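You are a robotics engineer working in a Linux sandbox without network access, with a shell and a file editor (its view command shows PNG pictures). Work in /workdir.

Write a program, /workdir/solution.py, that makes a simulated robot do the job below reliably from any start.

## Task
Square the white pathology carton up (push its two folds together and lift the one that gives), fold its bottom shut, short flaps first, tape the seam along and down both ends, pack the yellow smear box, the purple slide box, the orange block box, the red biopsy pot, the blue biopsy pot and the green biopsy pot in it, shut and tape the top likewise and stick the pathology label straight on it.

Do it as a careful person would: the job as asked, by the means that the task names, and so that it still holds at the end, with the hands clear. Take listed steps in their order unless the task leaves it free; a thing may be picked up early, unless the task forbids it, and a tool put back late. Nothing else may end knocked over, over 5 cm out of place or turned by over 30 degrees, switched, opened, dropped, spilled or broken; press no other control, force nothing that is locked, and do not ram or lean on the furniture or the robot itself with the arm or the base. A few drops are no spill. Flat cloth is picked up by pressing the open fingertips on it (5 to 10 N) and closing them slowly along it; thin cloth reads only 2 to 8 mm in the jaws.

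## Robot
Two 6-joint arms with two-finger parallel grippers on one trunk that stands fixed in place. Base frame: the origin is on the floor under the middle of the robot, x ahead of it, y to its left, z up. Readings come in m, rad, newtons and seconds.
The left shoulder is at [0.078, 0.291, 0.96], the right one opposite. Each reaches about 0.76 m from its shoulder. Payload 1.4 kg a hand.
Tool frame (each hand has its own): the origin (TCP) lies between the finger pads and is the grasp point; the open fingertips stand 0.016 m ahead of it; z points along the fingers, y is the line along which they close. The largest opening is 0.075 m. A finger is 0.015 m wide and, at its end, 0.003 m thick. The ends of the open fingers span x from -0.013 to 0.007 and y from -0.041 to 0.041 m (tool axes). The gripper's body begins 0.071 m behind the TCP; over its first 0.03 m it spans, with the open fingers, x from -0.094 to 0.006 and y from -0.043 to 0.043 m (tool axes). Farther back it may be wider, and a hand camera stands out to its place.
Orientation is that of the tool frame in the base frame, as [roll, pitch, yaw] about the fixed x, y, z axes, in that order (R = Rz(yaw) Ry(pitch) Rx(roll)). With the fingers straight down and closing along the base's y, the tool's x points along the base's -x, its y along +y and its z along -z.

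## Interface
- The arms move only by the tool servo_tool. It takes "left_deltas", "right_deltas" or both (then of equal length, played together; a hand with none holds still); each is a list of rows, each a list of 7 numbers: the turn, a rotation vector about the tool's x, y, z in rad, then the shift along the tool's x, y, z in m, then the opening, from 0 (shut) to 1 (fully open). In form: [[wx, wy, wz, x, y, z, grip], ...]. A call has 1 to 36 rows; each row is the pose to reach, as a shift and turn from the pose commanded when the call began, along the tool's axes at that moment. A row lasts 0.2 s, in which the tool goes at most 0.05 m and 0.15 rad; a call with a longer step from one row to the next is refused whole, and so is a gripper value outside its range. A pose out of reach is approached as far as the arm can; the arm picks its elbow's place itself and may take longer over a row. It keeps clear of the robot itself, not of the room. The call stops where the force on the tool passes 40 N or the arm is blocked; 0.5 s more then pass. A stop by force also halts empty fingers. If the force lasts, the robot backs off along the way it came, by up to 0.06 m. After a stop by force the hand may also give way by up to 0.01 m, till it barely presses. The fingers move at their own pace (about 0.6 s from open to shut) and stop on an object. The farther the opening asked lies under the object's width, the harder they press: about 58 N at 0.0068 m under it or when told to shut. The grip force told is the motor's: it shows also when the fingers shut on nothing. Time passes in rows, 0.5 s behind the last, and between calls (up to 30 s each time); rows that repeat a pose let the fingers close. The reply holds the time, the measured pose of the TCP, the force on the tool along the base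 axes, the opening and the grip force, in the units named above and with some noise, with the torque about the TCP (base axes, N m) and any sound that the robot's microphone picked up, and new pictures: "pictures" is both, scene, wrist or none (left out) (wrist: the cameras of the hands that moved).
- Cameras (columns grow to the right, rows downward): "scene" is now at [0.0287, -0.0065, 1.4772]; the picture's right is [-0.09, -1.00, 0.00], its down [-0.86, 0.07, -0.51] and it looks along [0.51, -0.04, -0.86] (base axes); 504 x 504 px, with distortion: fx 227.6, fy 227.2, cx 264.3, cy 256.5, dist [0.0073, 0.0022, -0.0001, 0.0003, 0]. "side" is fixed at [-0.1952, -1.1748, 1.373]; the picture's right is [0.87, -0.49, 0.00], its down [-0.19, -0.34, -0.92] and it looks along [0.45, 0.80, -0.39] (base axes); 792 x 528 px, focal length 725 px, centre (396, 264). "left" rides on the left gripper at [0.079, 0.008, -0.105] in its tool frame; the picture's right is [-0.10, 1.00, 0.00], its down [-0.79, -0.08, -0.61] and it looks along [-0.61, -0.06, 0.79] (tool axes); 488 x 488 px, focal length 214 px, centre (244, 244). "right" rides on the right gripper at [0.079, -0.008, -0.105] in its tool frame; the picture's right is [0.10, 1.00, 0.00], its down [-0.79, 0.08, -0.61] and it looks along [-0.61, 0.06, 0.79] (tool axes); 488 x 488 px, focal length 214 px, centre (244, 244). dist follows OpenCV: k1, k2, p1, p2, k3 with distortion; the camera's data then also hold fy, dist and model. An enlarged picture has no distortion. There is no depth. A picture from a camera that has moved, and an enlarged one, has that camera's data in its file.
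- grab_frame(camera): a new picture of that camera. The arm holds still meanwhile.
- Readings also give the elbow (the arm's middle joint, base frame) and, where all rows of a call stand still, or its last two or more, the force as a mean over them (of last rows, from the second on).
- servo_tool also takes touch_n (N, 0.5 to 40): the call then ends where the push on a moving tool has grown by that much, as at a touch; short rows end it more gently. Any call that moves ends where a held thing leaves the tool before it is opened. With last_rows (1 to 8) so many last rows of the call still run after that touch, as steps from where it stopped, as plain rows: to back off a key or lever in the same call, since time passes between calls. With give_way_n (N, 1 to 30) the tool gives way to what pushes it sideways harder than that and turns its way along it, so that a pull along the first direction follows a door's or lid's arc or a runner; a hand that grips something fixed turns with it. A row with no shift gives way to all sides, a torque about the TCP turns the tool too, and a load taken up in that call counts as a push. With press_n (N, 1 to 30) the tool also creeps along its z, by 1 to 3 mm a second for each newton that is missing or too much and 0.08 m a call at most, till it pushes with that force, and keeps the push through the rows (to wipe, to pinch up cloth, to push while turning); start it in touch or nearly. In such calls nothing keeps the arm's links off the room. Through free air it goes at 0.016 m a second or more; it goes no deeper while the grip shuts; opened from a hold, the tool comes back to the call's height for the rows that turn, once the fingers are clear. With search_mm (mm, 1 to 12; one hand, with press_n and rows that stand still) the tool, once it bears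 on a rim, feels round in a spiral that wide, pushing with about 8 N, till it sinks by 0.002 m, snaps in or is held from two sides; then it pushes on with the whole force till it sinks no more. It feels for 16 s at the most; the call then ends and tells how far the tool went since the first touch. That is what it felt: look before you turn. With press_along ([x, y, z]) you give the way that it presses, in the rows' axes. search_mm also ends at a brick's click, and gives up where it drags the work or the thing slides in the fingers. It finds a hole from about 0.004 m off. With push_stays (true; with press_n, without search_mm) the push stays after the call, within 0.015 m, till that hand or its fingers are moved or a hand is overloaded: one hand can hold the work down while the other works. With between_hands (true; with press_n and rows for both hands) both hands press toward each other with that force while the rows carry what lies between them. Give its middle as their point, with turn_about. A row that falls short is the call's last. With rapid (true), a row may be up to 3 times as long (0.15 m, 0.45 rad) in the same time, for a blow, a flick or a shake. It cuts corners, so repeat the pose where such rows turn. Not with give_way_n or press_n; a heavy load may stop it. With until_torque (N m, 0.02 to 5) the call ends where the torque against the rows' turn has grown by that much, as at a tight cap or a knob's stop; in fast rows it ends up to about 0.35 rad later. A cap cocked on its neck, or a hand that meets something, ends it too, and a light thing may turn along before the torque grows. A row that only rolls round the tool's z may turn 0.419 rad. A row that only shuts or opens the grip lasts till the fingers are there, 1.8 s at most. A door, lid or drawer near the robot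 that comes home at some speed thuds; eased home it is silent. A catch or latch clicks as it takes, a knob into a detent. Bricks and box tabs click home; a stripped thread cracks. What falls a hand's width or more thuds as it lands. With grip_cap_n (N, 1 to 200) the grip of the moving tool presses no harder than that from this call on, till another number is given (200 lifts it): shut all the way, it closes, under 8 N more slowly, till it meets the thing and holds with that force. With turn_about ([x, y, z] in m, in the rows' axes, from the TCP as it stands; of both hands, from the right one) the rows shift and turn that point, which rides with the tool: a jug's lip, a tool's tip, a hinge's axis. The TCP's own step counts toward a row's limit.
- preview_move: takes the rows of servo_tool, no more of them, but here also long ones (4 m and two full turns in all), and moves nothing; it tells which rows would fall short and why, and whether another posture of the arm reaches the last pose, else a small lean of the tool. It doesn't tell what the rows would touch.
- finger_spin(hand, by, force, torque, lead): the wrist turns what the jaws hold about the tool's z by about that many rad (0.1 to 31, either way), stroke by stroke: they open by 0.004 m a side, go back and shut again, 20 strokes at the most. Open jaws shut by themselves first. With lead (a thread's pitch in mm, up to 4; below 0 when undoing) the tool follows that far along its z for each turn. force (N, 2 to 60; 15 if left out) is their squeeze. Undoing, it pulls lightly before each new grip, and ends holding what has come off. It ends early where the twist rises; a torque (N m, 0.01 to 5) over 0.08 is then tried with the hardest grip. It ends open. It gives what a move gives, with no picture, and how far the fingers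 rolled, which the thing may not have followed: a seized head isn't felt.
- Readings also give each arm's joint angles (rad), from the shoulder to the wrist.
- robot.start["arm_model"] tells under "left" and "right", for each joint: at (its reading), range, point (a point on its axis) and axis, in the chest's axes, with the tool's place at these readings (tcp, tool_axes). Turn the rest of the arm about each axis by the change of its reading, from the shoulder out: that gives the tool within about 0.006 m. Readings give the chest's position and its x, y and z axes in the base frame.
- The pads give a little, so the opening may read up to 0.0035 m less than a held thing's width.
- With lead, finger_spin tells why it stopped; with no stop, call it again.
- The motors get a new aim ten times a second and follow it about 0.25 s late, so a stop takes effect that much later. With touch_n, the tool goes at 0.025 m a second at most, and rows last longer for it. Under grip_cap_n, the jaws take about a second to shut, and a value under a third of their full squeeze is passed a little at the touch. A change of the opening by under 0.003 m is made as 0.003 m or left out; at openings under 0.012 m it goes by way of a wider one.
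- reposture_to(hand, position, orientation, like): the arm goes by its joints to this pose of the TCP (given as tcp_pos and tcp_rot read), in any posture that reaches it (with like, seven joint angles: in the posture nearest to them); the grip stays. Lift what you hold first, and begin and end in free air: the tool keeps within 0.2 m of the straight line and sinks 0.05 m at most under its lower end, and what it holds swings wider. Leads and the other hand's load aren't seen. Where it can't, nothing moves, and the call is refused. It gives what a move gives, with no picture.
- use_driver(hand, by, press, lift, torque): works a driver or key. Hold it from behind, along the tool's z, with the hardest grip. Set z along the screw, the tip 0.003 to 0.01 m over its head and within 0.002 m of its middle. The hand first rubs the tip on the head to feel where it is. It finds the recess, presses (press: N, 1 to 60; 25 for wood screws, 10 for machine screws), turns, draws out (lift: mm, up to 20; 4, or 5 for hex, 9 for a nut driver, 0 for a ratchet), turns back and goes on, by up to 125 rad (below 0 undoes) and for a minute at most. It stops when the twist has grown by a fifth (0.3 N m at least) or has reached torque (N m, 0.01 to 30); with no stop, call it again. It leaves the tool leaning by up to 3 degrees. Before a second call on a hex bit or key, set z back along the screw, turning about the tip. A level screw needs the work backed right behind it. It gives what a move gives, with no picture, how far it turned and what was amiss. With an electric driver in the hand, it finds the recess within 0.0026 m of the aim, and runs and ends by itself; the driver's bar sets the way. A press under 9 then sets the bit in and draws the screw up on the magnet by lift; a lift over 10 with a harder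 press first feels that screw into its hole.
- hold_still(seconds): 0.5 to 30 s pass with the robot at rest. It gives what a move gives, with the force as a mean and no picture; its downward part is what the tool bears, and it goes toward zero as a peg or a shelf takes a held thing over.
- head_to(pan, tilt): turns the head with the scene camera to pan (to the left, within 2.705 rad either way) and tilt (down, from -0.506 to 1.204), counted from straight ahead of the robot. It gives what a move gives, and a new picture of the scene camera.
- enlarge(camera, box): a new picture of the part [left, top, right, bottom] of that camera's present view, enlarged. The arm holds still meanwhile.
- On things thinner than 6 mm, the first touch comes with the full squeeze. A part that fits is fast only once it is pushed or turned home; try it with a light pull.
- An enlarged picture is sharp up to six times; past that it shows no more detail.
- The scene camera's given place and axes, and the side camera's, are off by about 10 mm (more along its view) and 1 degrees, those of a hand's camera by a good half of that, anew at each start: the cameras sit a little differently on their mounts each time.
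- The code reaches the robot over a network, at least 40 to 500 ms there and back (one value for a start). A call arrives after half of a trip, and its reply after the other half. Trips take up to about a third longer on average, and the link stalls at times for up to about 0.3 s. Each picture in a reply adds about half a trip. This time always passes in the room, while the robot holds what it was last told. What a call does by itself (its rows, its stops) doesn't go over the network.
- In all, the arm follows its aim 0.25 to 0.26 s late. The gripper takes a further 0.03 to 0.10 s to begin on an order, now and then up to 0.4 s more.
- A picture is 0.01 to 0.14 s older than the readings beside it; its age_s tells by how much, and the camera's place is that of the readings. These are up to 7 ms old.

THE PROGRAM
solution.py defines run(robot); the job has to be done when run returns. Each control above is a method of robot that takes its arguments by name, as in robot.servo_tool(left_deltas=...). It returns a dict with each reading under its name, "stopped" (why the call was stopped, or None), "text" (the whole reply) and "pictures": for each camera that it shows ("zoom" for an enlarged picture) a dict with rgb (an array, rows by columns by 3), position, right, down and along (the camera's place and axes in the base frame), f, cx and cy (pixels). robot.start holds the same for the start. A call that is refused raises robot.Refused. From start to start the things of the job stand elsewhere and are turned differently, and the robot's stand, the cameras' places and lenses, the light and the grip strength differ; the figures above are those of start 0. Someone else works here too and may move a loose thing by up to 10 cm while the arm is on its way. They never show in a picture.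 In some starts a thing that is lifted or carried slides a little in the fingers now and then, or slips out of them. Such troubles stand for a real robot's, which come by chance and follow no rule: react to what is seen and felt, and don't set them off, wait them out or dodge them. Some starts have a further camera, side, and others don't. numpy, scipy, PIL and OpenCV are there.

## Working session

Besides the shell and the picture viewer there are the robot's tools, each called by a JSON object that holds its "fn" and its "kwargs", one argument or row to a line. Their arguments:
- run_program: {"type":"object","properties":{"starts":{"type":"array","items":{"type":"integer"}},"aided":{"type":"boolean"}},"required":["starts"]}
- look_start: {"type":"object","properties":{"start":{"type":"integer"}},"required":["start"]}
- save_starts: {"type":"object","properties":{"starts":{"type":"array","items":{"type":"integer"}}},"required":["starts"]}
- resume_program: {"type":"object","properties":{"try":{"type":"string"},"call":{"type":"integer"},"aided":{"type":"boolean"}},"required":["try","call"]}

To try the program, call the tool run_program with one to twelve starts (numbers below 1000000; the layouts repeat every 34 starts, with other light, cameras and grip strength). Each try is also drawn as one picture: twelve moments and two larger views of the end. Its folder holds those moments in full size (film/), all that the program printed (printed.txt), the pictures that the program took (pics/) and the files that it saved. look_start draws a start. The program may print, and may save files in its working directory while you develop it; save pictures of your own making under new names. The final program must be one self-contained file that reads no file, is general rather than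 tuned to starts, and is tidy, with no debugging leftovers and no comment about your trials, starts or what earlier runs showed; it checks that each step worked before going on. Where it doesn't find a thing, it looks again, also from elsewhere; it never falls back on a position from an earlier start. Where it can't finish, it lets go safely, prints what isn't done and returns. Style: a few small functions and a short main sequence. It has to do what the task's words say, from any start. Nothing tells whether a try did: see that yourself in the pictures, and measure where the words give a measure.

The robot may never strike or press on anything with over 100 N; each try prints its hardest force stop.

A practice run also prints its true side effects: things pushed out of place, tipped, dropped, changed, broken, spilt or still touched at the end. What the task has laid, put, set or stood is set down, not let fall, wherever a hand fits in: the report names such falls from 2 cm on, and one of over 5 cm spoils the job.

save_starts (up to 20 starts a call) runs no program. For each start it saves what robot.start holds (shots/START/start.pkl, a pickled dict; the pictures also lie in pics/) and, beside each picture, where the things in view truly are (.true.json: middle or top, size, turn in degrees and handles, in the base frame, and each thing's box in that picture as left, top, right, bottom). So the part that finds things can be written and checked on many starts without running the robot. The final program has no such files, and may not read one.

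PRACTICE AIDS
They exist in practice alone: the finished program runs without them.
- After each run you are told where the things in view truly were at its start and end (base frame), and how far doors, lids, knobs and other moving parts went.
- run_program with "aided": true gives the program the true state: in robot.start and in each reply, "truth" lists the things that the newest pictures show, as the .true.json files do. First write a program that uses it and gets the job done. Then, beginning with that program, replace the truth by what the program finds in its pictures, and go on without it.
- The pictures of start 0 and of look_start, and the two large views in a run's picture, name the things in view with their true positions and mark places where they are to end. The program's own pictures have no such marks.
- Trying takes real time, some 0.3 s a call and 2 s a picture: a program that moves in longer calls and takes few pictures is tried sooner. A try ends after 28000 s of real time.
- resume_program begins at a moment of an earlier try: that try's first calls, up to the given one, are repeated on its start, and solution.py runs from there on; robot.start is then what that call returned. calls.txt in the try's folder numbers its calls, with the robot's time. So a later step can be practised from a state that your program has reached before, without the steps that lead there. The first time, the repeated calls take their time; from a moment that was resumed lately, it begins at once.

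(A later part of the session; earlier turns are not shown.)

```bash
cd /workdir; cat src/d_tape.py src/e_pack.py src/f_label.py src/y_job.py src/z_main.py
```

```text
# ---------------------------------------------------------------- the tape

GRIPPED = np.diag([1., -1, -1])
TAPING_HOLD = 0.05, GRIPPED
ROLLER = np.array([0.2345, -0.034, 0])


def gun_shape(place, axes):
    """Spheres that cover the tape gun, for a tool that is at place on its handle with these axes."""
    roll = [((0.126 + 0.04 * cosd(a), 0.025 + 0.04 * sind(a), z) for z in (-0.015, 0.015)) for a in range(0, 360, 45)]
    shape = beads(((-0.05, 0, 0), (0.07, 0, 0), 0.015), ((0.2345, -0.034, -0.016), (0.2345, -0.034, 0.016), 0.013),
                  ((0.07, 0, -0.023), (0.23, -0.03, -0.023), 0.006), *[(*ends, 0.014) for ends in roll])
    return np.column_stack([(shape[:, :3] - [place, 0, 0]) @ axes, shape[:, 3]])


def on_handle(gun, place, axes, up=0):
    """The right hand's pose on the handle of the lying gun."""
    return gun.at(place, 0, up), gun.axes @ axes


def handle_leeway(bot, place, axes, *guns):
    return bot.leeway('right', [on_handle(gun, place, axes, up) for gun in guns for up in (0, 0.05)], 0.9, GUN)


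def carrying(bot, *guns):
    """The hold (place, axes) from behind the handle with which the hand best reaches the gun at these poses."""
    holds = {pitch: (0.03, lean(*np.eye(3)[:2], pitch)) for pitch in (0, 15, -15, 30, -30, 42)}
    return holds[max(holds, key=lambda pitch: handle_leeway(bot, *holds[pitch], *guns) - abs(pitch) / 4000)]


def take_gun(bot, scene, hold):
    """Lift the gun by its handle; hold gives the hold for the gun's pose."""
    arm = bot.arm['right']
    arm.tip = np.zeros(3)
    for _ in range(3):
        gun = approach(bot, scene.find_gun, lambda gun: {'right': (*on_handle(gun, *hold(gun), 0.05), 0.9)},
                       lambda: scene.close_up(scene.hand_view('right'), gun_wire, scene.gun))
        scene.hold = place, axes = hold(gun)
        bot.go('right', *on_handle(gun, place, axes), speed=0.06)
        bot.settle('right')
        bot.go('right', grip=0, rest=4, grip_cap_n=200)
        if arm.holds(0.022):
            arm.take(4.1, np.array([0.117 - place, 0.01, 0]) @ axes, gun_shape(place, axes))
            bot.go('right', *on_handle(gun, place, axes, 0.035), speed=0.08)
            if arm.holds(0.022):
                for name in GUN:
                    del bot.things[name]
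                return
        arm.drop()
        bot.move({'right': [(None, None, 0.9), (None,), on_handle(gun, place, axes, 0.06)]})
    raise Trouble('the tape gun does not stay in the hand')


def lay_gun(bot, scene, gun):
    put_down(bot, 'right', *on_handle(gun, *scene.hold), 0.8)
    scene.expect_gun(gun)


def gun_rest(bot, scene):
    """A free place where the hand can lay the gun down and take it the other way round."""
    arm = bot.arm['right']
    radius, facing, roll = grid(np.arange(0.24, 0.45, 0.02), np.arange(-90, 50, 3), [-104, -90, -76, 76, 90, 104]).T
    places = np.column_stack([arm.chain.points[0, :2] + radius[:, None] * np.column_stack([cosd(facing), sind(facing)]), facing + roll])
    points = np.vstack([patch(0.06, 0.055) + [0.13, 0.025, 0], patch(0.04, 0.025) + [0.21, -0.025, 0], patch(0.06, 0.025)]) + (TABLE + 0.025) * Z
    work = [scene.spot(pose).block(0.085, 0.125, 0, 1) for pose in (FOLDING, TAPING)]
    room = scene.room(poses_spread(places, points), np.arange(len(points)) < 81, [scene.box.block(0.08, 0.115, -1, 1), bot.things['feeder'], *work])
    cost = 10 * (0.045 - room).clip(0) + 0.2 * np.linalg.norm(places[:, :2] - scene.home.top[:2], axis=1)
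    with arm.bare():
        for values in places[cost.argsort()[:400]]:
            gun = Pose(values, values[2], TABLE + 0.029)
            if all(handle_leeway(bot, *hold, gun) > 0.003 for hold in (TAPING_HOLD, scene.hold)):
                dev('rest', gun.values, room[(places == values).all(1)][0])
                return gun
    raise Trouble('there is no room to turn the tape gun')


def turn_gun(bot, scene):
    """Lay the gun so that the hand can take it the other way round, which the wrist needs for taping."""
    take_gun(bot, scene, lambda gun: carrying(bot, gun))
    scene.home = scene.home if scene.rest else scene.gun
    scene.rest = gun_rest(bot, scene)
    lay_gun(bot, scene, scene.rest)


def fetch_gun(bot, scene):
    def hold(gun):
        if handle_leeway(bot, *TAPING_HOLD, gun) < -0.012:
            raise Unseen('the tape gun does not lie ready')
        return TAPING_HOLD

    try:
        take_gun(bot, scene, hold)
    except Unseen:
        turn_gun(bot, scene)
        take_gun(bot, scene, hold)


def return_gun(bot, scene):
    """Put the gun back where it lay when it was first taken."""
    for _ in range(3):
        take_gun(bot, scene, lambda gun: carrying(bot, gun, scene.home))
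        lay_gun(bot, scene, scene.home)
        bot.park()
        if scene.find_gun().off(scene.home) < 0.045:
            return
    raise Trouble('the tape gun is not back in its place')


def roll_along(bot, stops, into, force, drag=NO_PUSH):
    """Roll the tape on along a face through the stops (p, R), at the depth that is felt."""
    arm = bot.arm['right']
    for p, R in stops:
        bot.go('right', p + into * ((arm.goal - p) @ into), R, push=force * into + drag, speed=0.04, rest=0)
        arm.learn(into)
        dev('roll', arm.at - p)
        if abs((arm.goal - p) @ into) > 0.035:
            raise Trouble('the roller has lost the carton')


def tape_up(bot, box, gun):
    """Roll the tape up the right end, and bring the roller round the edge without pressing on it."""
    arm, V = bot.arm['right'], box.V
    bot.go('right', box.at(0, -0.155, -0.047), gun(-25), speed=0.1)
    bot.settle('right', tries=3)
    bot.go('right', box.at(0, -0.128, -0.05), speed=0.04)
    roll_along(bot, [(box.at(0, -0.125, z), gun(-25)) for z in (-0.05, -0.04, -0.03, -0.02, -0.01)], V, 7)
    p = arm.goal
    bot.move({'right': [(p + 0.01 * Z, None, None, 4 * V), (p + 0.02 * Z, None, None, V), (p + 0.034 * Z + 0.004 * V, None, None, NO_PUSH)]}, speed=0.03)
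    bot.settle('right', within=0.006)
    bot.go('right', p + 0.034 * Z + 0.024 * V, speed=0.03)
    bot.settle('right', within=0.006)


def hold_down(bot, box, u, v, skew, pitch, tilt):
    """Move the left fingers to another place on the carton's top, and hold it down there."""
    askew = box.moved(0, 0, 0, skew)
    bot.move({'left': [(None, None, None, NO_PUSH), (bot.arm['left'].goal + 0.025 * Z,),
                       (box.at(u, v, 0.03), lean(-askew.V, askew.U, pitch, tilt), 0), (box.at(u, v, 0.015),)]}, speed=0.08)
    bot.settle('left')
    bot.move({'left': [(box.at(u, v, 0.003),), (None, None, None, -18 * Z)]}, speed=0.04)


def tape_along(bot, box, gun):
    """Roll the tape along the seam. The left fingers make room, and then hold near the seam again, lest the carton turn round them."""
    roll_along(bot, [(box.at(0, -0.098, 0.014), gun(-25))], -Z, 3)
    roll_along(bot, [(box.at(0, v, 0.014), gun(-25)) for v in (-0.096, -0.08, -0.06, -0.04, -0.02)], -Z, 8)
    hold_down(bot, box, 0.063, 0.065, -18, 56, -45)
    dev('beside')
    roll_along(bot, [(box.at(0, v, 0.014), gun(tilt)) for v, tilt in ((0, -20), (0.02, -10), (0.04, 0), (0.06, 15), (0.08, 28), (0.098, 38))], -Z, 8)
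    hold_down(bot, box, 0.023, 0.028, -35, 62, -35)
    dev('behind')


def tape_down(bot, box, gun):
    """Bring the roller round the far edge, roll the tape down the left end, and tilt the gun until its blade cuts."""
    arm, V = bot.arm['right'], box.V
    p = arm.goal
    steep = max(tilt for tilt in (46, 50, 54, 58) if tilt == 46 or arm.reaches((box.at(0, 0.11, -0.065), gun(tilt)), (box.at(0, 0.13, -0.02), gun(tilt))))
    dev('say', 'steep', steep)
    bot.move({'right': [(p + 0.008 * V, None, None, -3 * Z), (p + 0.02 * V, None, None, NO_PUSH)]}, speed=0.03)
    for beyond in (0.035, 0.047, 0.059):
        bot.go('right', p + beyond * V - 0.006 * Z, gun(46), push=NO_PUSH, speed=0.03)
        bot.track([{'right': (p + beyond * V - 0.03 * Z, gun(steep), None, NO_PUSH)}], speed=0.03, within=0.003, most=3)
        dev('roll', arm.at - arm.goal)
        if arm.at[2] < p[2] - 0.02:
            break
    down = (arm.goal - box.top)[2]
    bot.go('left', push=4 * V - 18 * Z)
    for force in (2, 6):
        roll_along(bot, [(box.at(0, 0.125, down), gun(steep))], -V, force)
    roll_along(bot, [(box.at(0, 0.125, down - z), gun(steep)) for z in (0.005, 0.012, 0.02, 0.03, 0.04)], -V, 6, -1.5 * Z)
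    dev('rolled')
    for tilt in (48, 40, 32, 24):
        bot.go('right', R=gun(tilt), push=-4 * V, spin=0.3)
        dev('cut', tilt)
        if bot.heard('snap'):
            break
    bot.move({'right': [(None, None, None, NO_PUSH), (arm.goal + 0.02 * V, gun(42)), (arm.goal + 0.02 * V + 0.1 * Z, gun(20))]}, speed=0.08)


def tape(bot, scene):
    """Hold the long flaps shut, and run one strip up the right end, along the seam and down the left end."""
    def gun(tilt):
        aside = np.interp(tilt, [38, 55], [0, 1]) * np.interp(box.top[2], [UPRIGHT, UPTURNED], [6, -1])
        return turn(np.radians(aside) * box.V) @ np.column_stack([-Z, -box.V, -box.U]) @ yawed(tilt) @ lie.T

    left, right = bot.arm['left'], bot.arm['right']
    shift_box(bot, scene, TAPING, 0.04)
    bot.park('right')
    box = hold_shut(bot, scene)
    fetch_gun(bot, scene)
    right.tip, lie = GRIPPED @ (ROLLER - [TAPING_HOLD[0], 0, 0]), GRIPPED
    bot.travel('right', box.at(-0.1, -0.17, -0.01), gun(-25), speed=0.18)
    middle, lie = scene.sight_gun(*TAPING_HOLD)
    right.tip, lie = middle + lie @ ROLLER, GRIPPED @ turn(turn_of(GRIPPED @ lie) / 2)
    dev('roller')
    tape_up(bot, box, gun)
    tape_along(bot, box, gun)
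    scene.taped = True
    tape_down(bot, box, gun)
    dev('taped')
    bot.move({'left': [(None, None, None, NO_PUSH), (left.goal + 0.03 * Z,), (left.goal + 0.04 * Z + 0.07 * box.U,)]})
    bot.park('left')
    lay_gun(bot, scene, scene.rest)
    bot.park()
    if not scene.shows_tape():
        raise Trouble('the seam is not taped')


# ---------------------------------------------------------------- the contents

PAD = np.array([-0.005, 0, 0.004])
# For each thing: its place in the carton (u, v), the hand's pitch and tilt there, and how far ahead of its middle it is held.
BERTHS = {'yellow smear box': (0.034, -0.025, 11, 13, 0.029), 'purple slide box': (-0.034, -0.025, 11, -13, 0.029),
          'orange block box': (0.032, -0.074, 38, 13, 0), 'red biopsy pot': (-0.033, -0.072, 37, -12, 0),
          'blue biopsy pot': (0.033, -0.071, 36, 12, 0), 'green biopsy pot': (-0.033, -0.071, 36, -12, 0)}


def item_grasp(bot, item, name):
    """The left hand's pose and opening on a thing, with room round the hand and as near as can be to the pitch that it will have
    in the carton. A hand that has to tilt far to reach a box takes it in the middle."""
    (length, width, _), (*_, pitch, _, ahead) = ITEMS[name][1], BERTHS[name]
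    angles, tilts = (np.arange(0, 360, 20), [0]) if length == width else ([0, 180], [-24, -15, -6, 0, 6, 15, 24])
    ways = grid(angles, np.unique(np.minimum(np.array([-20, -10, 0, 10, 20, 27, 34]), 57 - pitch)), tilts)
    costs = (ways[:, 1] ** 2 + 3 * ways[:, 2] ** 2) / 30000 + 0.03 * (np.abs(ways[:, 2]) > 6)
    best = -0.2, None
    for (angle, more, tilt), cost in zip(ways[costs.argsort()], np.sort(costs)):
        way = Pose(item.top, angle + item.angle * (length > width), item.top[2])
        p, R = way.at(ahead * (abs(tilt) <= 6), 0, -0.004), lean(way.U, way.V, pitch + more, tilt)
        if 0.015 - cost > best[0]:
            best = max(best, (bot.leeway('left', [(p, R), (p + 0.06 * Z, R)], (width + 0.016) / 0.075, [name]) - cost, p, R), key=lambda grasp: grasp[0])
    if best[1] is None:
        raise Trouble(f'the {name} is out of reach')
    dev('more', name, best)
    room = bot.clearance('left', bot.arm['left'].posture(*best[1:]), (width + 0.022) / 0.075, ('table', name))
    return *best[1:], (width + np.clip(0.011 + room, 0.011, 0.022)) / 0.075


def grip_item(bot, scene, name):
    def over(item):
        p, R, grip = item_grasp(bot, item, name)
        return {'left': (p + 0.05 * Z, R, grip)}

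    arm = bot.arm['left']
    arm.tip = PAD
    item = approach(bot, lambda: scene.find_item(name), over, lambda: scene.item_close_up(name), scene.items[name])
    bot.go('left', arm.goal - 0.05 * Z, speed=0.05)
    dev('say', 'down', (arm.at - arm.goal) * 1000, arm.grip * 75)
    if arm.at[2] > arm.goal[2] + 0.012:
        raise Trouble(f'the fingers do not get down beside the {name}')
    bot.settle('left')
    bot.go('left', grip=0, rest=7, grip_cap_n=10)
    dev('peek', 'gripped', arm.at, 0.3)
    return item


def swivel_item(bot, scene, name, item):
    """Turn the gripped box where it lies, until its length points more to the arm's base."""
    arm = bot.arm['left']
    swing = np.clip(wrap(bearing(item.top - arm.chain.points[0]) - item.angle, 180), -30, 30)
    scene.expect_item(name, Pose(scene.items[name].top, item.angle + swing, scene.items[name].top[2]))
    bot.go('left', arm.goal + 0.002 * Z, yawed(swing) @ arm.R, spin=0.3)
    bot.go('left', grip=(ITEMS[name][1][1] + 0.016) / 0.075, rest=4, grip_cap_n=200)
    bot.go('left', arm.goal + 0.06 * Z, speed=0.08)


def take_item(bot, scene, name):
    arm, size = bot.arm['left'], ITEMS[name][1]
    item = grip_item(bot, scene, name)
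    for _ in range(2):
        if abs(arm.R[2, 1]) > sind(10):
            swivel_item(bot, scene, name, item)
            item = grip_item(bot, scene, name)
    corners = item.spread(grid(*[[0.012 - s / 2, s / 2 - 0.012] for s in size[:2]], [0.012 - size[2]]))
    arm.take(0.4, NO_PUSH, np.column_stack([(corners - arm.p) @ arm.R, [0.013] * 4]))
    bot.things.pop(name, None)
    if arm.holds(size[1]):
        bot.go('left', arm.goal + 0.06 * Z, speed=0.05)
    if not arm.holds(size[1]):
        raise Trouble(f'the {name} is not in the hand')


def put_item(bot, scene, name):
    """Lower the held thing down the middle of the carton, lean it toward its place and set it down."""
    arm, (_, width, height), (u, v, pitch, tilt, _) = bot.arm['left'], ITEMS[name][1], BERTHS[name]
    low = (height - 0.004) * cosd(tilt) + width / 2 * sind(abs(tilt))

    def way_down(box):
        steps = [(0, -0.065, 0.24, 38, 0), (0, -0.065, 0.15, 38, 0), (0, min(v, -0.052), 0.1, max(pitch + 6, 33), 0),
                 (0.6 * u, min(v, -0.04), 0.056, max(pitch + 6, 27), 0.7 * tilt), (u, v, low, pitch, tilt)]
        return [(box.at(u, v, z - 0.096), lean(-box.V, box.U, pitch, tilt), None) for u, v, z, pitch, tilt in steps]

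    way = way_down(approach(bot, scene.find_box, lambda box: {'left': way_down(box)[0]}, scene.box_close_up))
    for part in (way[1:3], way[3:4]):
        bot.move({'left': part}, speed=0.08, spin=0.4)
        bot.settle('left', within=0.003, tries=1)
    bot.move({'left': way[4:]}, speed=0.04, spin=0.3)
    dev('peek', 'low', arm.at, 0.3, 'left')
    if not arm.holds(width):
        raise Trouble(f'the {name} has slipped out of the hand')
    arm.drop()
    bot.go('left', grip=(width + 0.009) / 0.075, rest=4, grip_cap_n=200)
    bot.move({'left': [(arm.goal - 0.02 * arm.R[:, 2],), way[2], *way[1::-1]]}, speed=0.1)


def lies_inside(bot, scene, name):
    """Look down into the carton for a thing."""
    box, arm = scene.find_box(), bot.arm['left']
    arm.tip = PAD
    poses = [(box.at(0, 0.035 + 0.003 * pitch, 0.115), lean(-box.V, box.U, pitch)) for pitch in (0, 8, 16, 24)]
    bot.travel('left', *next((pose for pose in poses if arm.reaches(pose)), poses[-1]), 1)
    view, floor = scene.hand_view('left'), box.spread(grid(np.linspace(-0.065, 0.065, 27), np.linspace(-0.1, 0.1, 41), [-0.08]))
    count = hued(view.sample(view.rgb, view.project(floor[view.shows(floor)])), ITEMS[name][0], 11, 0.4).sum()
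    dev('inside', view, floor, count)
    return count > 6


def pack(bot, scene, name):
    bot.park('right')
    if not (bot.tries and lies_inside(bot, scene, name)):
        take_item(bot, scene, name)
        put_item(bot, scene, name)
        if not lies_inside(bot, scene, name):
            raise Trouble(f'the {name} is not in the carton')


def swap_ends(bot, scene):
    """The hand reaches only the middle and one end of the carton's floor, so the carton is turned until its ends change places."""
    shift_box(bot, scene, FOLDING.moved(0.02, 0, 0, 85), 0.05)
    scene.expect_box(scene.box.moved(0, 0, 0, -180))


# ---------------------------------------------------------------- the label

LABEL_U = -0.034


def label_grip(along, bend, slant):
    """Tool frame that pinches the end of a label, slanting in from its left, and bends that end up."""
    ahead, up = cosd(bend) * along - sind(bend) * Z, sind(bend) * along + cosd(bend) * Z
    z = cosd(slant) * ahead - sind(slant) * np.cross(Z, along)
    return frame(z, np.cross(up, z))


def take_label(bot, scene):
    """Pinch the label's free end, as flat as the arm can, and peel it off."""
    arm = bot.arm['right']

    def way_in(label):
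        for most, bend, slant in itertools.product((1e-4, 0.003, 0.006), (40, 48, 56, 64, 72), (10, 0, 22)):
            R = label_grip(label.U, bend, slant)
            p = label.at(0.014 * cosd(bend) + 0.018 * sind(bend) - 0.057, 0, 0.018 * cosd(bend) - 0.014 * sind(bend))
            way = [(p - back * R[:, 2] + up * Z, R, 0.8) for back, up in ((0.04, 0.03), (0.03, 0), (0, 0))]
            postures = (arm.posture(*pose[:2], most) for pose in way + [(p + 0.13 * Z + 0.03 * label.U, R)])
            if all(q is not None and arm.chain.slack(q) + 20 * most > 0.08 and bot.clearance('right', q, 0.8, ['feeder']) > 0.005 for q in postures):
                dev('say', 'bend', bend, slant, most)
                scene.slant = slant
                return way
        raise Trouble('the label is out of reach')

    bot.park()
    arm.tip = TIP
    label = approach(bot, scene.find_label, lambda label: {'right': way_in(label)[0]},
                     lambda: scene.close_up(scene.hand_view('right'), label_wire, scene.label))
    bot.move({'right': way_in(label)[1:]}, speed=0.05)
    bot.settle('right')
    dev('peek', 'at', arm.at, 0.16, 'side')
    bot.go('right', grip=0.35, grip_cap_n=200)
    bot.go('right', arm.goal + 0.009 * Z, rest=2)
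    bot.go('right', arm.goal + 0.003 * Z, grip=0, rest=5)
    dev('peek', 'shut', arm.at, 0.16, 'side')
    bot.go('right', arm.goal + 0.118 * Z + 0.03 * label.U, speed=0.05)
    dev('peek', 'up', arm.at - 0.03 * Z, 0.2, 'side')
    across, _, along = turn([0, np.radians(scene.slant), 0]).T
    arm.take(0, NO_PUSH, beads(*[(TIP + side * across, TIP + side * across + 0.1 * along, 0.015) for side in (-0.03, 0.03)]))


def stick_label(bot, scene):
    """Set the label's far end on the near flap, lower the rest and draw the fingers out from under it."""
    arm = bot.arm['right']

    def laid(box, slope, up=0):
        return box.at(LABEL_U, 0.057 - 0.099 * cosd(slope), 0.004 + 0.099 * sind(slope) + up), label_grip(box.V, 45, scene.slant), 0

    if not len(arm.cargo):
        take_label(bot, scene)
    box = approach(bot, scene.find_box, lambda box: {'right': laid(box, 52, 0.025)})
    arm.drop()
    shift, twist = scene.sight_label(arm.goal, box.V, 52)
    dev('say', shift, twist, str(bot.T['pathology label']))
    way = [(p - shift, turn(-twist) @ R) for p, R, _ in [laid(box, 52, 0.012)] + [laid(box, slope) for slope in (52, 40, 28, 16, 6)]]
    bot.move({'right': way[:1]}, speed=0.05)
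    bot.settle('right', within=0.0015, tries=3)
    bot.move({'right': way[1:]}, speed=0.03)
    dev('peek', 'laid', box.top, 0.3, 'side')
    bot.go('right', grip=0.25, rest=4)
    out = arm.goal - 0.035 * unit(arm.R[:, 2] * [1, 1, 0])
    bot.move({'right': [(out,), (out + 0.04 * Z,)]}, speed=0.04)
    bot.park()


def rub_label(bot, scene):
    """Press the label on in its middle, then rub it all over with the fingertips."""
    arm = bot.arm['left']
    arm.tip = TIP
    label = approach(bot, scene.find_stuck_label, lambda label: {'left': (label.at(0, 0, 0.03), lean(-label.U, -label.V, 30), 0)})
    bot.move({'left': [(label.at(0, 0, 0.002),), (None, None, None, -7 * Z)]}, speed=0.04)
    strokes = [(-0.05, 0), (0.05, 0)] + [(u * way, v) for v, way in ((0.026, 1), (0.009, -1), (-0.009, 1), (-0.026, -1)) for u in (0.05, -0.05)]
    bot.move({'left': [(label.at(u, v, 0.002),) for u, v in strokes]}, speed=0.04)
    dev('peek', 'rubbed', label.top, 0.3, 'side')
    bot.move({'left': [(None, None, None, NO_PUSH), (arm.goal + 0.05 * Z,)]}, speed=0.06)
    bot.park()
    if abs(wrap(scene.find_stuck_label().angle - scene.box.angle - 90)) > 5:
        raise Trouble('the label is not straight')
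    dev('say', str(bot.T['pathology label']))


# ---------------------------------------------------------------- the job

def survey(bot, scene):
    bot.park()
    scene.calibrate()
    scene.survey()


def calibrate(bot, scene, h):
    scene.calibrate_hand(h)


TRIES = 6
MISHAPS = Trouble, ValueError, IndexError, cv2.error
CONTENTS = [(pack, name) for name in ITEMS]
JOB = {'finding the things': [(survey,), (calibrate, 'left'), (calibrate, 'right')],
       'squaring the carton up': [(square_up,), (stand_up, UPTURNED)],
       'shutting and taping the bottom': [(fold_short_flaps,), (turn_gun,), (fold_long_flaps,), (tape,)],
       'packing': [(tip_over,), (stand_up, UPRIGHT), *CONTENTS[:4], (swap_ends,), (shift_box, FOLDING.moved(0, 0, 0, -8)), *CONTENTS[4:]],
       'shutting and taping the top': [(fold_short_flaps,), (fold_long_flaps,), (tape,), (turn_box,), (return_gun,)],
       'labelling': [(stick_label,), (rub_label,)]}


def persist(bot, scene, step, *details):
    """Do a step; when it does not work, withdraw and begin it again."""
    for attempt in range(TRIES):
        bot.tries = attempt
        try:
            return step(bot, scene, *details)
        except MISHAPS as trouble:
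            dev('retry', trouble)
            with contextlib.suppress(*MISHAPS):
                withdraw(bot)
            if attempt == TRIES - 1:
                raise


def run(robot):
    bot = Bot(robot)
    scene = Scene(bot)
    for k, steps in enumerate(JOB.values()):
        try:
            for step in steps:
                persist(bot, scene, *step)
        except MISHAPS as trouble:
            print(f'Stopped: {trouble}. Not done:', ', '.join(list(JOB)[k:]))
            return
    print('Done.')


NAMES = 'survey calL calR square stand shorts gunturn longs tape tipover stand2 yellow purple orange red swap shift blue green shorts2 longs2 tape2 turn gunback stick rub'.split()
STEPS = [(name, lambda bot, scene, step=step: persist(bot, scene, *step)) for name, step in zip(NAMES, sum(JOB.values(), []))]
```

```bash
cd /workdir; cat src/b_eyes.py; sed -n 1,260p src/b_scene.py
```

```text
# ---------------------------------------------------------------- pictures

BASE = np.zeros(3), np.eye(3)


def outline(*polygons):
    """The sides of polygons, as segments."""
    return np.concatenate([np.stack([p, np.roll(p, -1, 0)], 1) for p in map(np.asarray, polygons)])


def rectangle(centre, a, b):
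    return np.asarray(centre) + np.array([[-1, -1], [1, -1], [1, 1], [-1, 1]]) @ np.array([a, b])


def circle(centre, radius, axes=np.eye(3), count=24):
    angles = np.arange(count) * 360 / count
    return centre + radius * np.column_stack([cosd(angles), sind(angles)]) @ axes.T[:2]


class View:
    """A picture and its camera. mount is the camera's own shift and turn; blind holds the spheres that cover the arms."""

    def __init__(self, picture, mount, blind=beads(), carrier=BASE):
        p, R = carrier
        self.given = R.T @ (picture['position'] - p), R.T @ np.column_stack([picture[k] for k in ('right', 'down', 'along')])
        self.focal = np.array([picture['f'], picture.get('fy', picture['f'])])
        self.centre = np.array([picture['cx'], picture['cy']]) - 0.5
        self.rgb, self.blind = picture['rgb'].astype(np.float32), blind
        self.tone = cv2.GaussianBlur(np.log(self.rgb + 15), (0, 0), 0.8)
        self.place(mount, carrier)

    def place(self, mount, carrier=BASE):
        (eye, axes), (p, R) = self.given, carrier
        self.eye, self.axes = p + R @ (eye + axes @ mount[:3]), R @ axes @ turn(mount[3:])

    def project(self, points):
        local = (points - self.eye) @ self.axes
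        return self.centre + self.focal * local[..., :2] / local[..., 2:]

    def on_level(self, pixels, z):
        rays = np.concatenate([(pixels - self.centre) / self.focal, np.ones(np.shape(pixels)[:-1] + (1,))], -1) @ self.axes.T
        return self.eye + rays * (z - self.eye[2]) / rays[..., 2:]

    def pixel_size(self, point):
        return (point - self.eye) @ self.axes[:, 2] / self.focal[0]

    def sample(self, image, pixels, border=cv2.BORDER_REPLICATE):
        flat = pixels.reshape(len(pixels), -1, 2).astype(np.float32)
        return cv2.remap(image, flat, None, cv2.INTER_LINEAR, borderMode=border).reshape(pixels.shape[:-1] + image.shape[2:])

    def shows(self, points, panels=np.zeros((0, 4, 3))):
        """Which points lie in the picture, and behind neither an arm nor one of these parallelograms."""
        pixels, rays = self.project(points), points - self.eye
        seen = ((pixels > 3) & (pixels < np.array(self.rgb.shape[1::-1]) - 4)).all(-1) & (rays @ self.axes[:, 2] > 0.03)
        far, spheres = np.linalg.norm(rays, axis=1)[:, None], self.blind[:, :3] - self.eye
        along = rays @ spheres.T / far
        seen &= ~(((spheres ** 2).sum(1) - along ** 2 < self.blind[:, 3] ** 2) & (along > 0.04) & (along < far + self.blind[:, 3])).any(1)
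        for corner, a, _, b in panels:
            basis = np.linalg.inv(np.column_stack([a - corner, b - corner, unit(np.cross(a - corner, b - corner))]))
            start, step = basis @ (self.eye - corner), rays @ basis.T
            t = -start[2] / step[:, 2]
            hit = start[:2] + t[:, None] * step[:, :2]
            seen &= ~((t > 0) & (t < 1 - 0.004 / far[:, 0]) & ((hit > -0.01) & (hit < 1.01)).all(1))
        return seen

    def marks(self, segments, panels):
        """Visible places on the segments: their segment, how far along it they lie, and the normal in the picture."""
        ends = self.project(segments)
        runs = ends[:, 1] - ends[:, 0]
        lengths = np.linalg.norm(runs, axis=1) + 1e-9
        counts = np.ceil(lengths.clip(0, 900) / 9).astype(int)
        index = np.repeat(np.arange(len(segments)), counts)
        share = np.concatenate([(np.arange(n) + 0.5) / n for n in counts])[:, None]
        seen = self.shows(between(segments, index, share), panels)
        return index[seen], share[seen], (runs / lengths[:, None])[index[seen]] @ np.array([[0, 1], [-1, 0]])

    def edges(self, pixels, normals, reach):
        """For each place, how many pixels along its normal the best edge lies, and how strong that is."""
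        steps = np.arange(-reach - 2, reach + 3)
        across = pixels[:, None] + steps[:, None] * normals[:, None]
        profile = np.mean([self.sample(self.tone, across + k * normals[:, None, ::-1] * [1, -1]) for k in (-2, 0, 2)], 0)
        slope = np.linalg.norm(profile[:, 2:] - profile[:, :-2], axis=-1)
        before, here, after = slope[:, :-2], slope[:, 1:-1], slope[:, 2:]
        best = ((here >= before) * (here >= after) * np.sqrt(here) * np.exp(-(steps[2:-2] / reach) ** 2)).argmax(1)
        before, here, after = (a[np.arange(len(best)), best] for a in (before, here, after))
        peak = (here >= before) & (here >= after)
        return best - reach + peak * 0.5 * (after - before) / (np.abs(2 * here - before - after) + 1e-6), here * peak

    def support(self, segments, panels, part):
        """How many places on a part of a wire model lie on clear edges, less half of those that do not."""
        index, share, normals = self.marks(segments[part], panels)
        if not len(index):
            return 0
        strength = self.edges(self.project(between(segments[part], index, share)), normals, 2)[1]
        return (np.clip(strength / 0.15, 0, 1.2) - 0.2).sum()

    def search(self, shape, guess, span, swing):
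        """The place (x, y, angle, ...) within span and swing of the guess where most of a wire model lies on edges."""
        step = max(0.004, span / 24)
        blur = step / max(self.pixel_size(np.r_[guess[:2], 0.8]), 2e-4)
        dx, dy = (cv2.Sobel(self.tone, -1, *order) / 4 for order in ((1, 0), (0, 1)))
        maps = [np.clip(np.linalg.norm(dx * cosd(a) + dy * sind(a), axis=-1) / 0.08 - 0.4, 0, 1) *
                (np.linalg.norm(dx * cosd(a) + dy * sind(a), axis=-1) > 1.8 * np.linalg.norm(dx * sind(a) - dy * cosd(a), axis=-1))
                for a in range(0, 180, 15)]
        maps = np.array([cv2.GaussianBlur(cv2.dilate(cv2.medianBlur(m.astype(np.float32), 3), np.ones((1 + int(blur),) * 2)), (0, 0), blur / 2) for m in maps])
        maps[:, [0, -1]] = maps[:, :, [0, -1]] = 0
        line = np.arange(-span, span + step / 2, step)
        shifts = np.stack(np.meshgrid(line, line, [0]), -1).reshape(-1, 1, 3)
        found = []
        for angle in guess[2] + np.arange(-swing, swing + 1, 3):
            values = np.r_[guess[:2], angle, guess[3:]]
            segments, panels = shape(values)
            index, share, normals = self.marks(segments, panels)
            pixels = np.clip(self.project(between(segments, index, share) + shifts).round().astype(int), 0, np.array(maps.shape[:0:-1]) - 1)
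            scores = maps[np.round(bearing(normals.T) / 15).astype(int) % 12, pixels[..., 1], pixels[..., 0]].sum(1) / (len(index) + 20)
            values[:2] += shifts[scores.argmax(), 0, :2]
            found.append((scores.max(), values))
        return max(found, key=lambda pair: pair[0])[1]


def between(segments, index, share):
    return segments[index, 0] * (1 - share) + segments[index, 1] * share


def fit(shape, guess, spread, views, reaches=(10, 6, 4, 3)):
    """Draw a wire model onto the edges in the views. Gives its values, and for each segment its places seen and those found."""
    values, spread = np.array(guess, float), np.array(spread, float)
    for reach in reaches:
        segments, panels = shape(values)
        marks = [(view, *view.marks(segments, panels)) for view in views]
        marks = [mark for mark in marks if len(mark[1])]
        if not marks:
            return values, np.zeros(len(segments)), np.zeros(len(segments))
        wanted, strength = np.hstack([view.edges(view.project(between(segments, i, s)), n, reach) for view, i, s, n in marks])

        def across(x):
            segments = shape(x)[0]
            return np.concatenate([(view.project(between(segments, i, s)) * n).sum(1) for view, i, s, n in marks])

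        slopes = np.column_stack([across(values + 0.01 * d) - across(values - 0.01 * d) for d in np.diag(spread)]) / 0.02
        trust, step = np.clip(strength / 0.06 - 0.5, 0, 1), np.zeros(len(values))
        for scale in np.geomspace(reach, reach / 4, 6):
            weighted = slopes.T * trust / (1 + ((wanted - slopes @ step) / scale) ** 2) ** 2 / 4
            step = np.linalg.solve(weighted @ slopes + np.eye(len(step)), weighted @ wanted + (guess - values) / spread)
        values = values + step * spread
    index = np.concatenate([mark[1] for mark in marks])
    found = (trust > 0.2) & (np.abs(wanted - slopes @ step) < 2)
    return values, np.bincount(index, minlength=len(segments)), np.bincount(index, found, len(segments))


# ---------------------------------------------------------------- the things

NO_PANELS = np.zeros((0, 4, 3))
FAR, LEFT, NEAR, RIGHT = range(4)
SHUT = 90, 120, 90, 120
GUN = {'roll': (0.128, 0.026, 0.052, 0.052, 0.03), 'nose': (0.2, -0.024, 0.048, 0.024, 0.03), 'handle': (0.005, 0, 0.07, 0.011, 0.015)}
TAPE_HUE = 30
UPTURNED, UPRIGHT, LYING = TABLE + 0.177, TABLE + 0.1025, TABLE + 0.153
ITEMS = {'yellow smear box': (50, (0.08, 0.04, 0.022)), 'purple slide box': (270, (0.082, 0.034, 0.03)),
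         'orange block box': (23, (0.062, 0.046, 0.034)), 'red biopsy pot': (0, (0.042, 0.042, 0.042)),
         'blue biopsy pot': (218, (0.042, 0.042, 0.042)), 'green biopsy pot': (138, (0.042, 0.042, 0.042))}


class Pose:
    """A place with level axes U and V, turned by angle."""

    def __init__(self, centre, angle, height):
        self.top, self.angle = np.r_[centre[:2], height], angle
        self.axes = yawed(angle)
        self.U, self.V, _ = self.axes.T

    @property
    def values(self):
        return np.r_[self.top[:2], self.angle]

    def at(self, u, v, z):
        return self.top + self.axes @ (u, v, z)

    def moved(self, u, v, z=0, angle=0):
        return Pose(self.at(u, v, 0), self.angle + angle, self.top[2] + z)

    def raised(self, height):
        return Pose(self.top, self.angle, height)

    def off(self, other):
        return np.linalg.norm(self.top - other.top) + 0.002 * abs(wrap(self.angle - other.angle))

    def block(self, u, v, low, high):
        return self.at(0, 0, (low + high) / 2), self.axes, np.array([u, v, (high - low) / 2])

    def spread(self, points):
        return self.top + np.asarray(points) @ self.axes.T


def grid(*lines):
    return np.stack(np.meshgrid(*lines), -1).reshape(-1, len(lines))


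def patch(u, v, z=0):
    return grid(np.linspace(-u, u, 9), np.linspace(-v, v, 9), [z])


STANDING = patch(0.0765, 0.1115)


def poses_spread(places, points):
    """The points as they lie for each of many places (x, y, angle)."""
    return places[:, None] * [1, 1, 0] + points @ turn(np.radians(-places[:, 2:]) * Z)


def placed(values, height, segments, panels=NO_PANELS):
    pose = Pose(values, values[2], height)
    return pose.spread(segments), pose.spread(panels)


def cuboid(top, height):
    return np.array([top] + [[a, b, b - height * Z, a - height * Z] for a, b in outline(top)])


def flat_wire(values):
    """The upper flaps of the flat carton, which may gape by an angle: U runs from its bottom flaps to its top flaps, V along its walls."""
    raised = 0.15 * np.array([0, 1 - cosd(values[3]), sind(values[3])])
    flaps = [np.array([(0.054 * s, v, 0.0125), (0.1265 * s, v, 0.0125), (0.1265 * s, w, z), (0.054 * s, w, z)]) + np.outer([1, 1, w < 0, w < 0], raised)
             for s in (-1, 1) for v, w, z in ((0.038, 0.183, 0.0075), (0.032, -0.183, 0.0125))]
    return placed(values, TABLE, np.vstack([outline(flap)[:3] for flap in flaps]))


def finger_wire():
    """The open fingers' outline as their own camera sees it, in the tool's axes."""
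    inner = [(-0.04, 0.0388, -0.0245), (-0.0108, 0.0388, 0.016), (0.005, 0.0388, 0.016)]
    outer = [(0.005, 0.0409, 0.016), (0.006, 0.045, -0.0115), (0.006, 0.0525, -0.03)]
    finger = np.vstack([outline(inner)[:2], outline(outer)[:2]])
    return np.vstack([finger, finger * [1, -1, 1]]), NO_PANELS


def carton_wire(values, height):
    """The squared carton, from its rim's middle (its upper wall's when it lies, open end to the robot), skew and four flap angles."""
    skew, flaps = values[3], values[4:]
    rim = rectangle((0, 0, 0), 0.0765 * np.array([cosd(skew), sind(skew), 0]), (0, 0.1115, 0))[[1, 2, 3, 0]]
    drop = (0.177 if height == LYING else height - TABLE) * Z
    panels = []
    for a, b, angle in zip(rim, np.roll(rim, -1, 0), flaps):
        run = unit(b - a)
        out = 0.076 * (cosd(angle) * Z + sind(angle) * np.cross(Z, run))
        panels += [[a + 0.003 * run, a + 0.003 * run + out, b - 0.003 * run + out, b - 0.003 * run], [a, a - drop, b - drop, b]]
    panels = np.array(panels)
    if height == LYING:
        panels = (panels - rim[:2].mean(0) + 0.0505 * Z) @ turn([0, np.pi / 2, 0]) + 0.0765 * (cosd(skew) - 1) * Z
    return placed(values, height, outline(*panels), panels)


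def taped_wire(values, height):
    faces = cuboid(rectangle(0.002 * Z, (0.0775, 0, 0), (0, 0.1125, 0)), height - TABLE + 0.002)
    tape = rectangle(0.002 * Z, (0.024, 0, 0), (0, 0.1125, 0))
    return placed(values, height, np.vstack([outline(*faces), outline(tape)[1::2]]), faces)


def item_wire(values, size):
    top = rectangle((0, 0, 0), (size[0] / 2, 0, 0), (0, size[1] / 2, 0))
    if size[0] == size[1]:
        rings = [circle(-z * Z, r, count=16) for z, r in ((0, 0.021), (0.011, 0.021), (0.042, 0.0195))]
        inside = [rectangle(-0.021 * Z, 0.0205 * yawed(a)[0], 0.021 * Z) for a in (0, 45, 90, 135)]
        return placed(values * [1, 1, 0], TABLE + 0.004 + size[2], outline(*rings), inside)
    return placed(values, TABLE + 0.004 + size[2], outline(*cuboid(top, size[2])), cuboid(top, size[2]))


def item_block(item, size):
    return item.block(size[0] / 2, size[1] / 2, -size[2], 0)


def gun_blocks(gun):
    return {name: gun.moved(u, v).block(length, width, -0.03, top) for name, (u, v, length, width, top) in GUN.items()}


def gun_wire(values):
    """The tape gun, from the middle of its handle: U points to the roller, and the roll is on the side of V."""
    rings = [circle(np.array([0.128, 0.026, 0.028]), r) for r in (0.054, 0.037)] + [circle(np.array([0.235, -0.034, 0.028]), 0.012, count=8)]
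    return placed(values, TABLE + 0.029, outline(rectangle((0.007, 0, 0.013), (0.0645, 0, 0), (0, 0.0105, 0)), *rings))


def held_gun_wire():
    """The tape gun from any side, in its own axes: the roll, its hub, the handle and the tape that runs to the roller."""
    roll, handle = circle(np.array([0.128, 0.026, 0]), 0.055, count=20), rectangle((0.007, 0, 0), (0.0645, 0, 0), (0, 0.0105, 0))
    sides = np.array([[a - z * Z, b - z * Z, b + z * Z, a + z * Z] for ring, z in ((roll, 0.024), (handle, 0.014)) for a, b in outline(ring)])
    tape = rectangle((0.18, -0.037, 0), (0.05, -0.009, 0), 0.024 * Z)
    hub = circle(np.array([0.128, 0.026, 0.025]), 0.037)
    return np.vstack([outline(roll - 0.024 * Z, roll + 0.024 * Z, hub, *sides[-4:]), outline(tape)[::2]]), sides


def label_wire(values):
    """The label, whose free end points against U, and its feeder."""
    label, feeder = rectangle((0, 0, 0), (0.057, 0, 0), (0, 0.038, 0)), cuboid(rectangle((0.029, 0, -0.0015), (0.054, 0, 0), (0, 0.0585, 0)), 0.072)
    sides = outline(*feeder[1:]).reshape(4, 4, 2, 3)[:, 1:3].reshape(-1, 2, 3)
    return placed(values, TABLE + 0.075, np.vstack([outline(label), outline(feeder[0])[:3], sides]), np.vstack([[label], feeder]))


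def hued(rgb, hue, within=14, least=0.42):
    h, s, v = np.moveaxis(cv2.cvtColor(rgb.reshape(1, -1, 3) / 255, cv2.COLOR_RGB2HSV).reshape(rgb.shape), -1, 0)
    return (np.abs(wrap(h - hue)) < within) & (s > least) & (v > 0.18)


def pale(rgb):
    """Pixels of the carton's colour."""
    return (rgb.min(-1) > 0.84 * rgb.max(-1)) & (rgb[..., 0] > 0.94 * rgb[..., 1]) & (rgb.max(-1) > 95)


class Scene:
    """What the head camera shows, and where the things were last seen."""
    CELL = 0.004
    GRID = np.stack(np.meshgrid(np.arange(0.1, 1.0, CELL), np.arange(-0.85, 0.85, CELL), [0], indexing='ij'), -1)[:, :, 0]

    def __init__(self, bot):
        self.bot = bot
        self.mounts, self.gains = ({camera: np.full(size, value) for camera in ('scene', *HANDS)} for size, value in ((6, 0.0), (3, 1.0)))
        self.box = self.gun = self.label = self.rest = self.hold = self.slant = None
        self.items, self.gape, self.pried, self.taped = {}, 0, False, False

    def view(self, picture, camera='scene', carrier=BASE):
        blind = np.vstack([np.column_stack(arm.body(arm.q)) + [0, 0, 0, 0.004 if h == camera else 0.01] for h, arm in self.bot.arm.items()])
        return View(dict(picture, rgb=picture['rgb'] * self.gains[camera]), self.mounts[camera], blind, carrier)

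    def hand_view(self, h):
        arm = self.bot.arm[h]
        view = self.view(self.bot.call('grab_frame', camera=h)['pictures'][h], h, arm.reading)
        view.place(self.mounts[h], (arm.pos, arm.rot))
        return view

    def look(self, point, size, pan=None):
        """An enlarged picture of so many metres round a point."""
        way = np.asarray(point) - [0, 0, 1.48]
        tilt = min(1.2, np.arctan2(-way[2], np.hypot(*way[:2]) - 0.03))
        whole = self.view(self.bot.call('head_to', pan=float(np.radians(bearing(way)) if pan is None else pan), tilt=float(tilt))['pictures']['scene'])
        half = min(size / 2 / whole.pixel_size(point), len(whole.rgb) / 2 - 1)
        middle = np.clip(whole.project(np.array(point)), half, len(whole.rgb) - half)
        box = np.r_[middle - half, middle + half].astype(int).tolist()
        return self.view(self.bot.call('enlarge', camera='scene', box=box)['pictures']['zoom'])

    def plan(self, view, z):
        """The picture as seen from above, for things of this height."""
        return view.sample(view.rgb, view.project(self.GRID + z * Z), cv2.BORDER_CONSTANT)

    def cells(self, points):
        return np.round((points[..., :2] - self.GRID[0, 0, :2]) / self.CELL).astype(np.int32)

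    def lookup(self, chart, points):
        return chart[tuple(np.moveaxis(np.clip(self.cells(points), 0, np.array(chart.shape) - 1), -1, 0))]

    def depth(self, mask):
        """How deep each cell lies in the mask."""
        inner, outer = (cv2.distanceTransform(m.astype(np.uint8), cv2.DIST_L2, 5) for m in (mask > 0, mask == 0))
        return self.CELL * (inner - outer)

    def room(self, points, firm, avoid):
        """How far the points keep from what stands on the table and from the blocks to avoid; the firm ones also from its edge."""
        gaps = [self.lookup(self.free, points), self.lookup(self.inside, points) + np.where(firm, 0.035, 1), *(distance(points, block) for block in avoid)]
        return np.min(gaps, axis=(0, -1))

    def lack(self, places, points, avoid=()):
        """For places (x, y, angle) of a thing that covers these points of the table, how much room is wanting."""
        avoid = [*avoid, *(self.bot.things[name] for name in GUN if name in self.bot.things)]
        firm = (np.abs(points[:, 1]) < 0.5 * points[:, 1].max()) | (np.abs(points[:, 0]) < 0.04)
        return (0.035 - self.room(poses_spread(places, points + (TABLE + 0.025) * Z), firm, avoid)).clip(0)

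    def spot(self, wanted, points=STANDING, swing=0, weight=8, avoid=()):
        """The pose next to the wanted one that has room for a thing."""
        line = np.arange(-0.15, 0.151, 0.01)
        offsets = grid(line, line, np.arange(-swing, swing + 1, 5))
        cost = 12 * ((offsets * [1.3, 1, 0.0025]) ** 2).sum(1) + weight * self.lack(wanted.values + offsets, points, avoid)
        values = wanted.values + offsets[cost.argmin()]
        return Pose(values, values[2], wanted.top[2])

    def calibrate(self):
        """Find how the head camera sits on its mount from the outline of the robot's own platform, and its colour cast."""
        views = [self.look([0.1, y, 0.85], 0.9, pan) for y, pan in ((0.25, 1.3), (-0.25, -1.3), (0, 0))]

        def platform(mount):
            for view in views:
                view.place(mount)
            return outline(rectangle((0.0426, 0, 0.854), (0.1216, 0, 0), (0, 0.4354, 0))), NO_PANELS

        self.mounts['scene'], seen, found = fit(platform, np.zeros(6), [0.02] * 3 + [0.03] * 3, views, (24, 16, 10, 6, 3, 3))
        if found.sum() < 0.5 * seen.sum():
            raise Trouble('the head camera cannot be calibrated')
        middle = self.plan(views[-1], TABLE)[70:150, 100:320]
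        self.gains['scene'] = np.array([137, 168, 157]) / np.median(middle[hued(middle, 145, 45, 0.09)], 0)

    def lookouts(self, h, flat):
        """Tool poses of all kinds from which a hand's camera sees the flat carton."""
        arm, chance, postures = self.bot.arm[h], np.random.default_rng(0), []
        for yaw, pitch, tilt, far in chance.uniform((-110, -15, -55, 0.24), (110, 75, 55, 0.36), (500, 4)):
            R = lean(*yawed(yaw).T[:2], pitch, tilt)
            eye = flat.top - far * R @ [-0.5, 0, 0.86]
            q = arm.chain.solve(eye - R @ [0.079, 0, -0.105], R) if eye[2] > TABLE + 0.15 else None
            if q is not None and arm.chain.slack(q) > 0.1 and self.bot.clearance(h, q, 1) > 0.04:
                postures.append(q)
        chosen = postures[:1]
        while len(chosen) < 14:
            chosen.append(max(postures, key=lambda q: np.linalg.norm((chosen - q) * [2, 2, 2, 1.4, 1.4, 1], axis=1).min()))
        return [arm.chain.pose(q) for q in sorted(chosen, key=lambda q: q[5])]

    def calibrate_hand(self, h):
        """Find the offsets of an arm's joints and base from its camera's pictures of the flat carton and of its own fingers."""
        arm, flat, shots = self.bot.arm[h], self.box, []
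        for p, R in self.lookouts(h, flat):
            with contextlib.suppress(NoWay):
                self.bot.travel(h, p, R, 1)
                self.bot.go(h, rest=0)
                shots.append((self.hand_view(h), arm.q))
```

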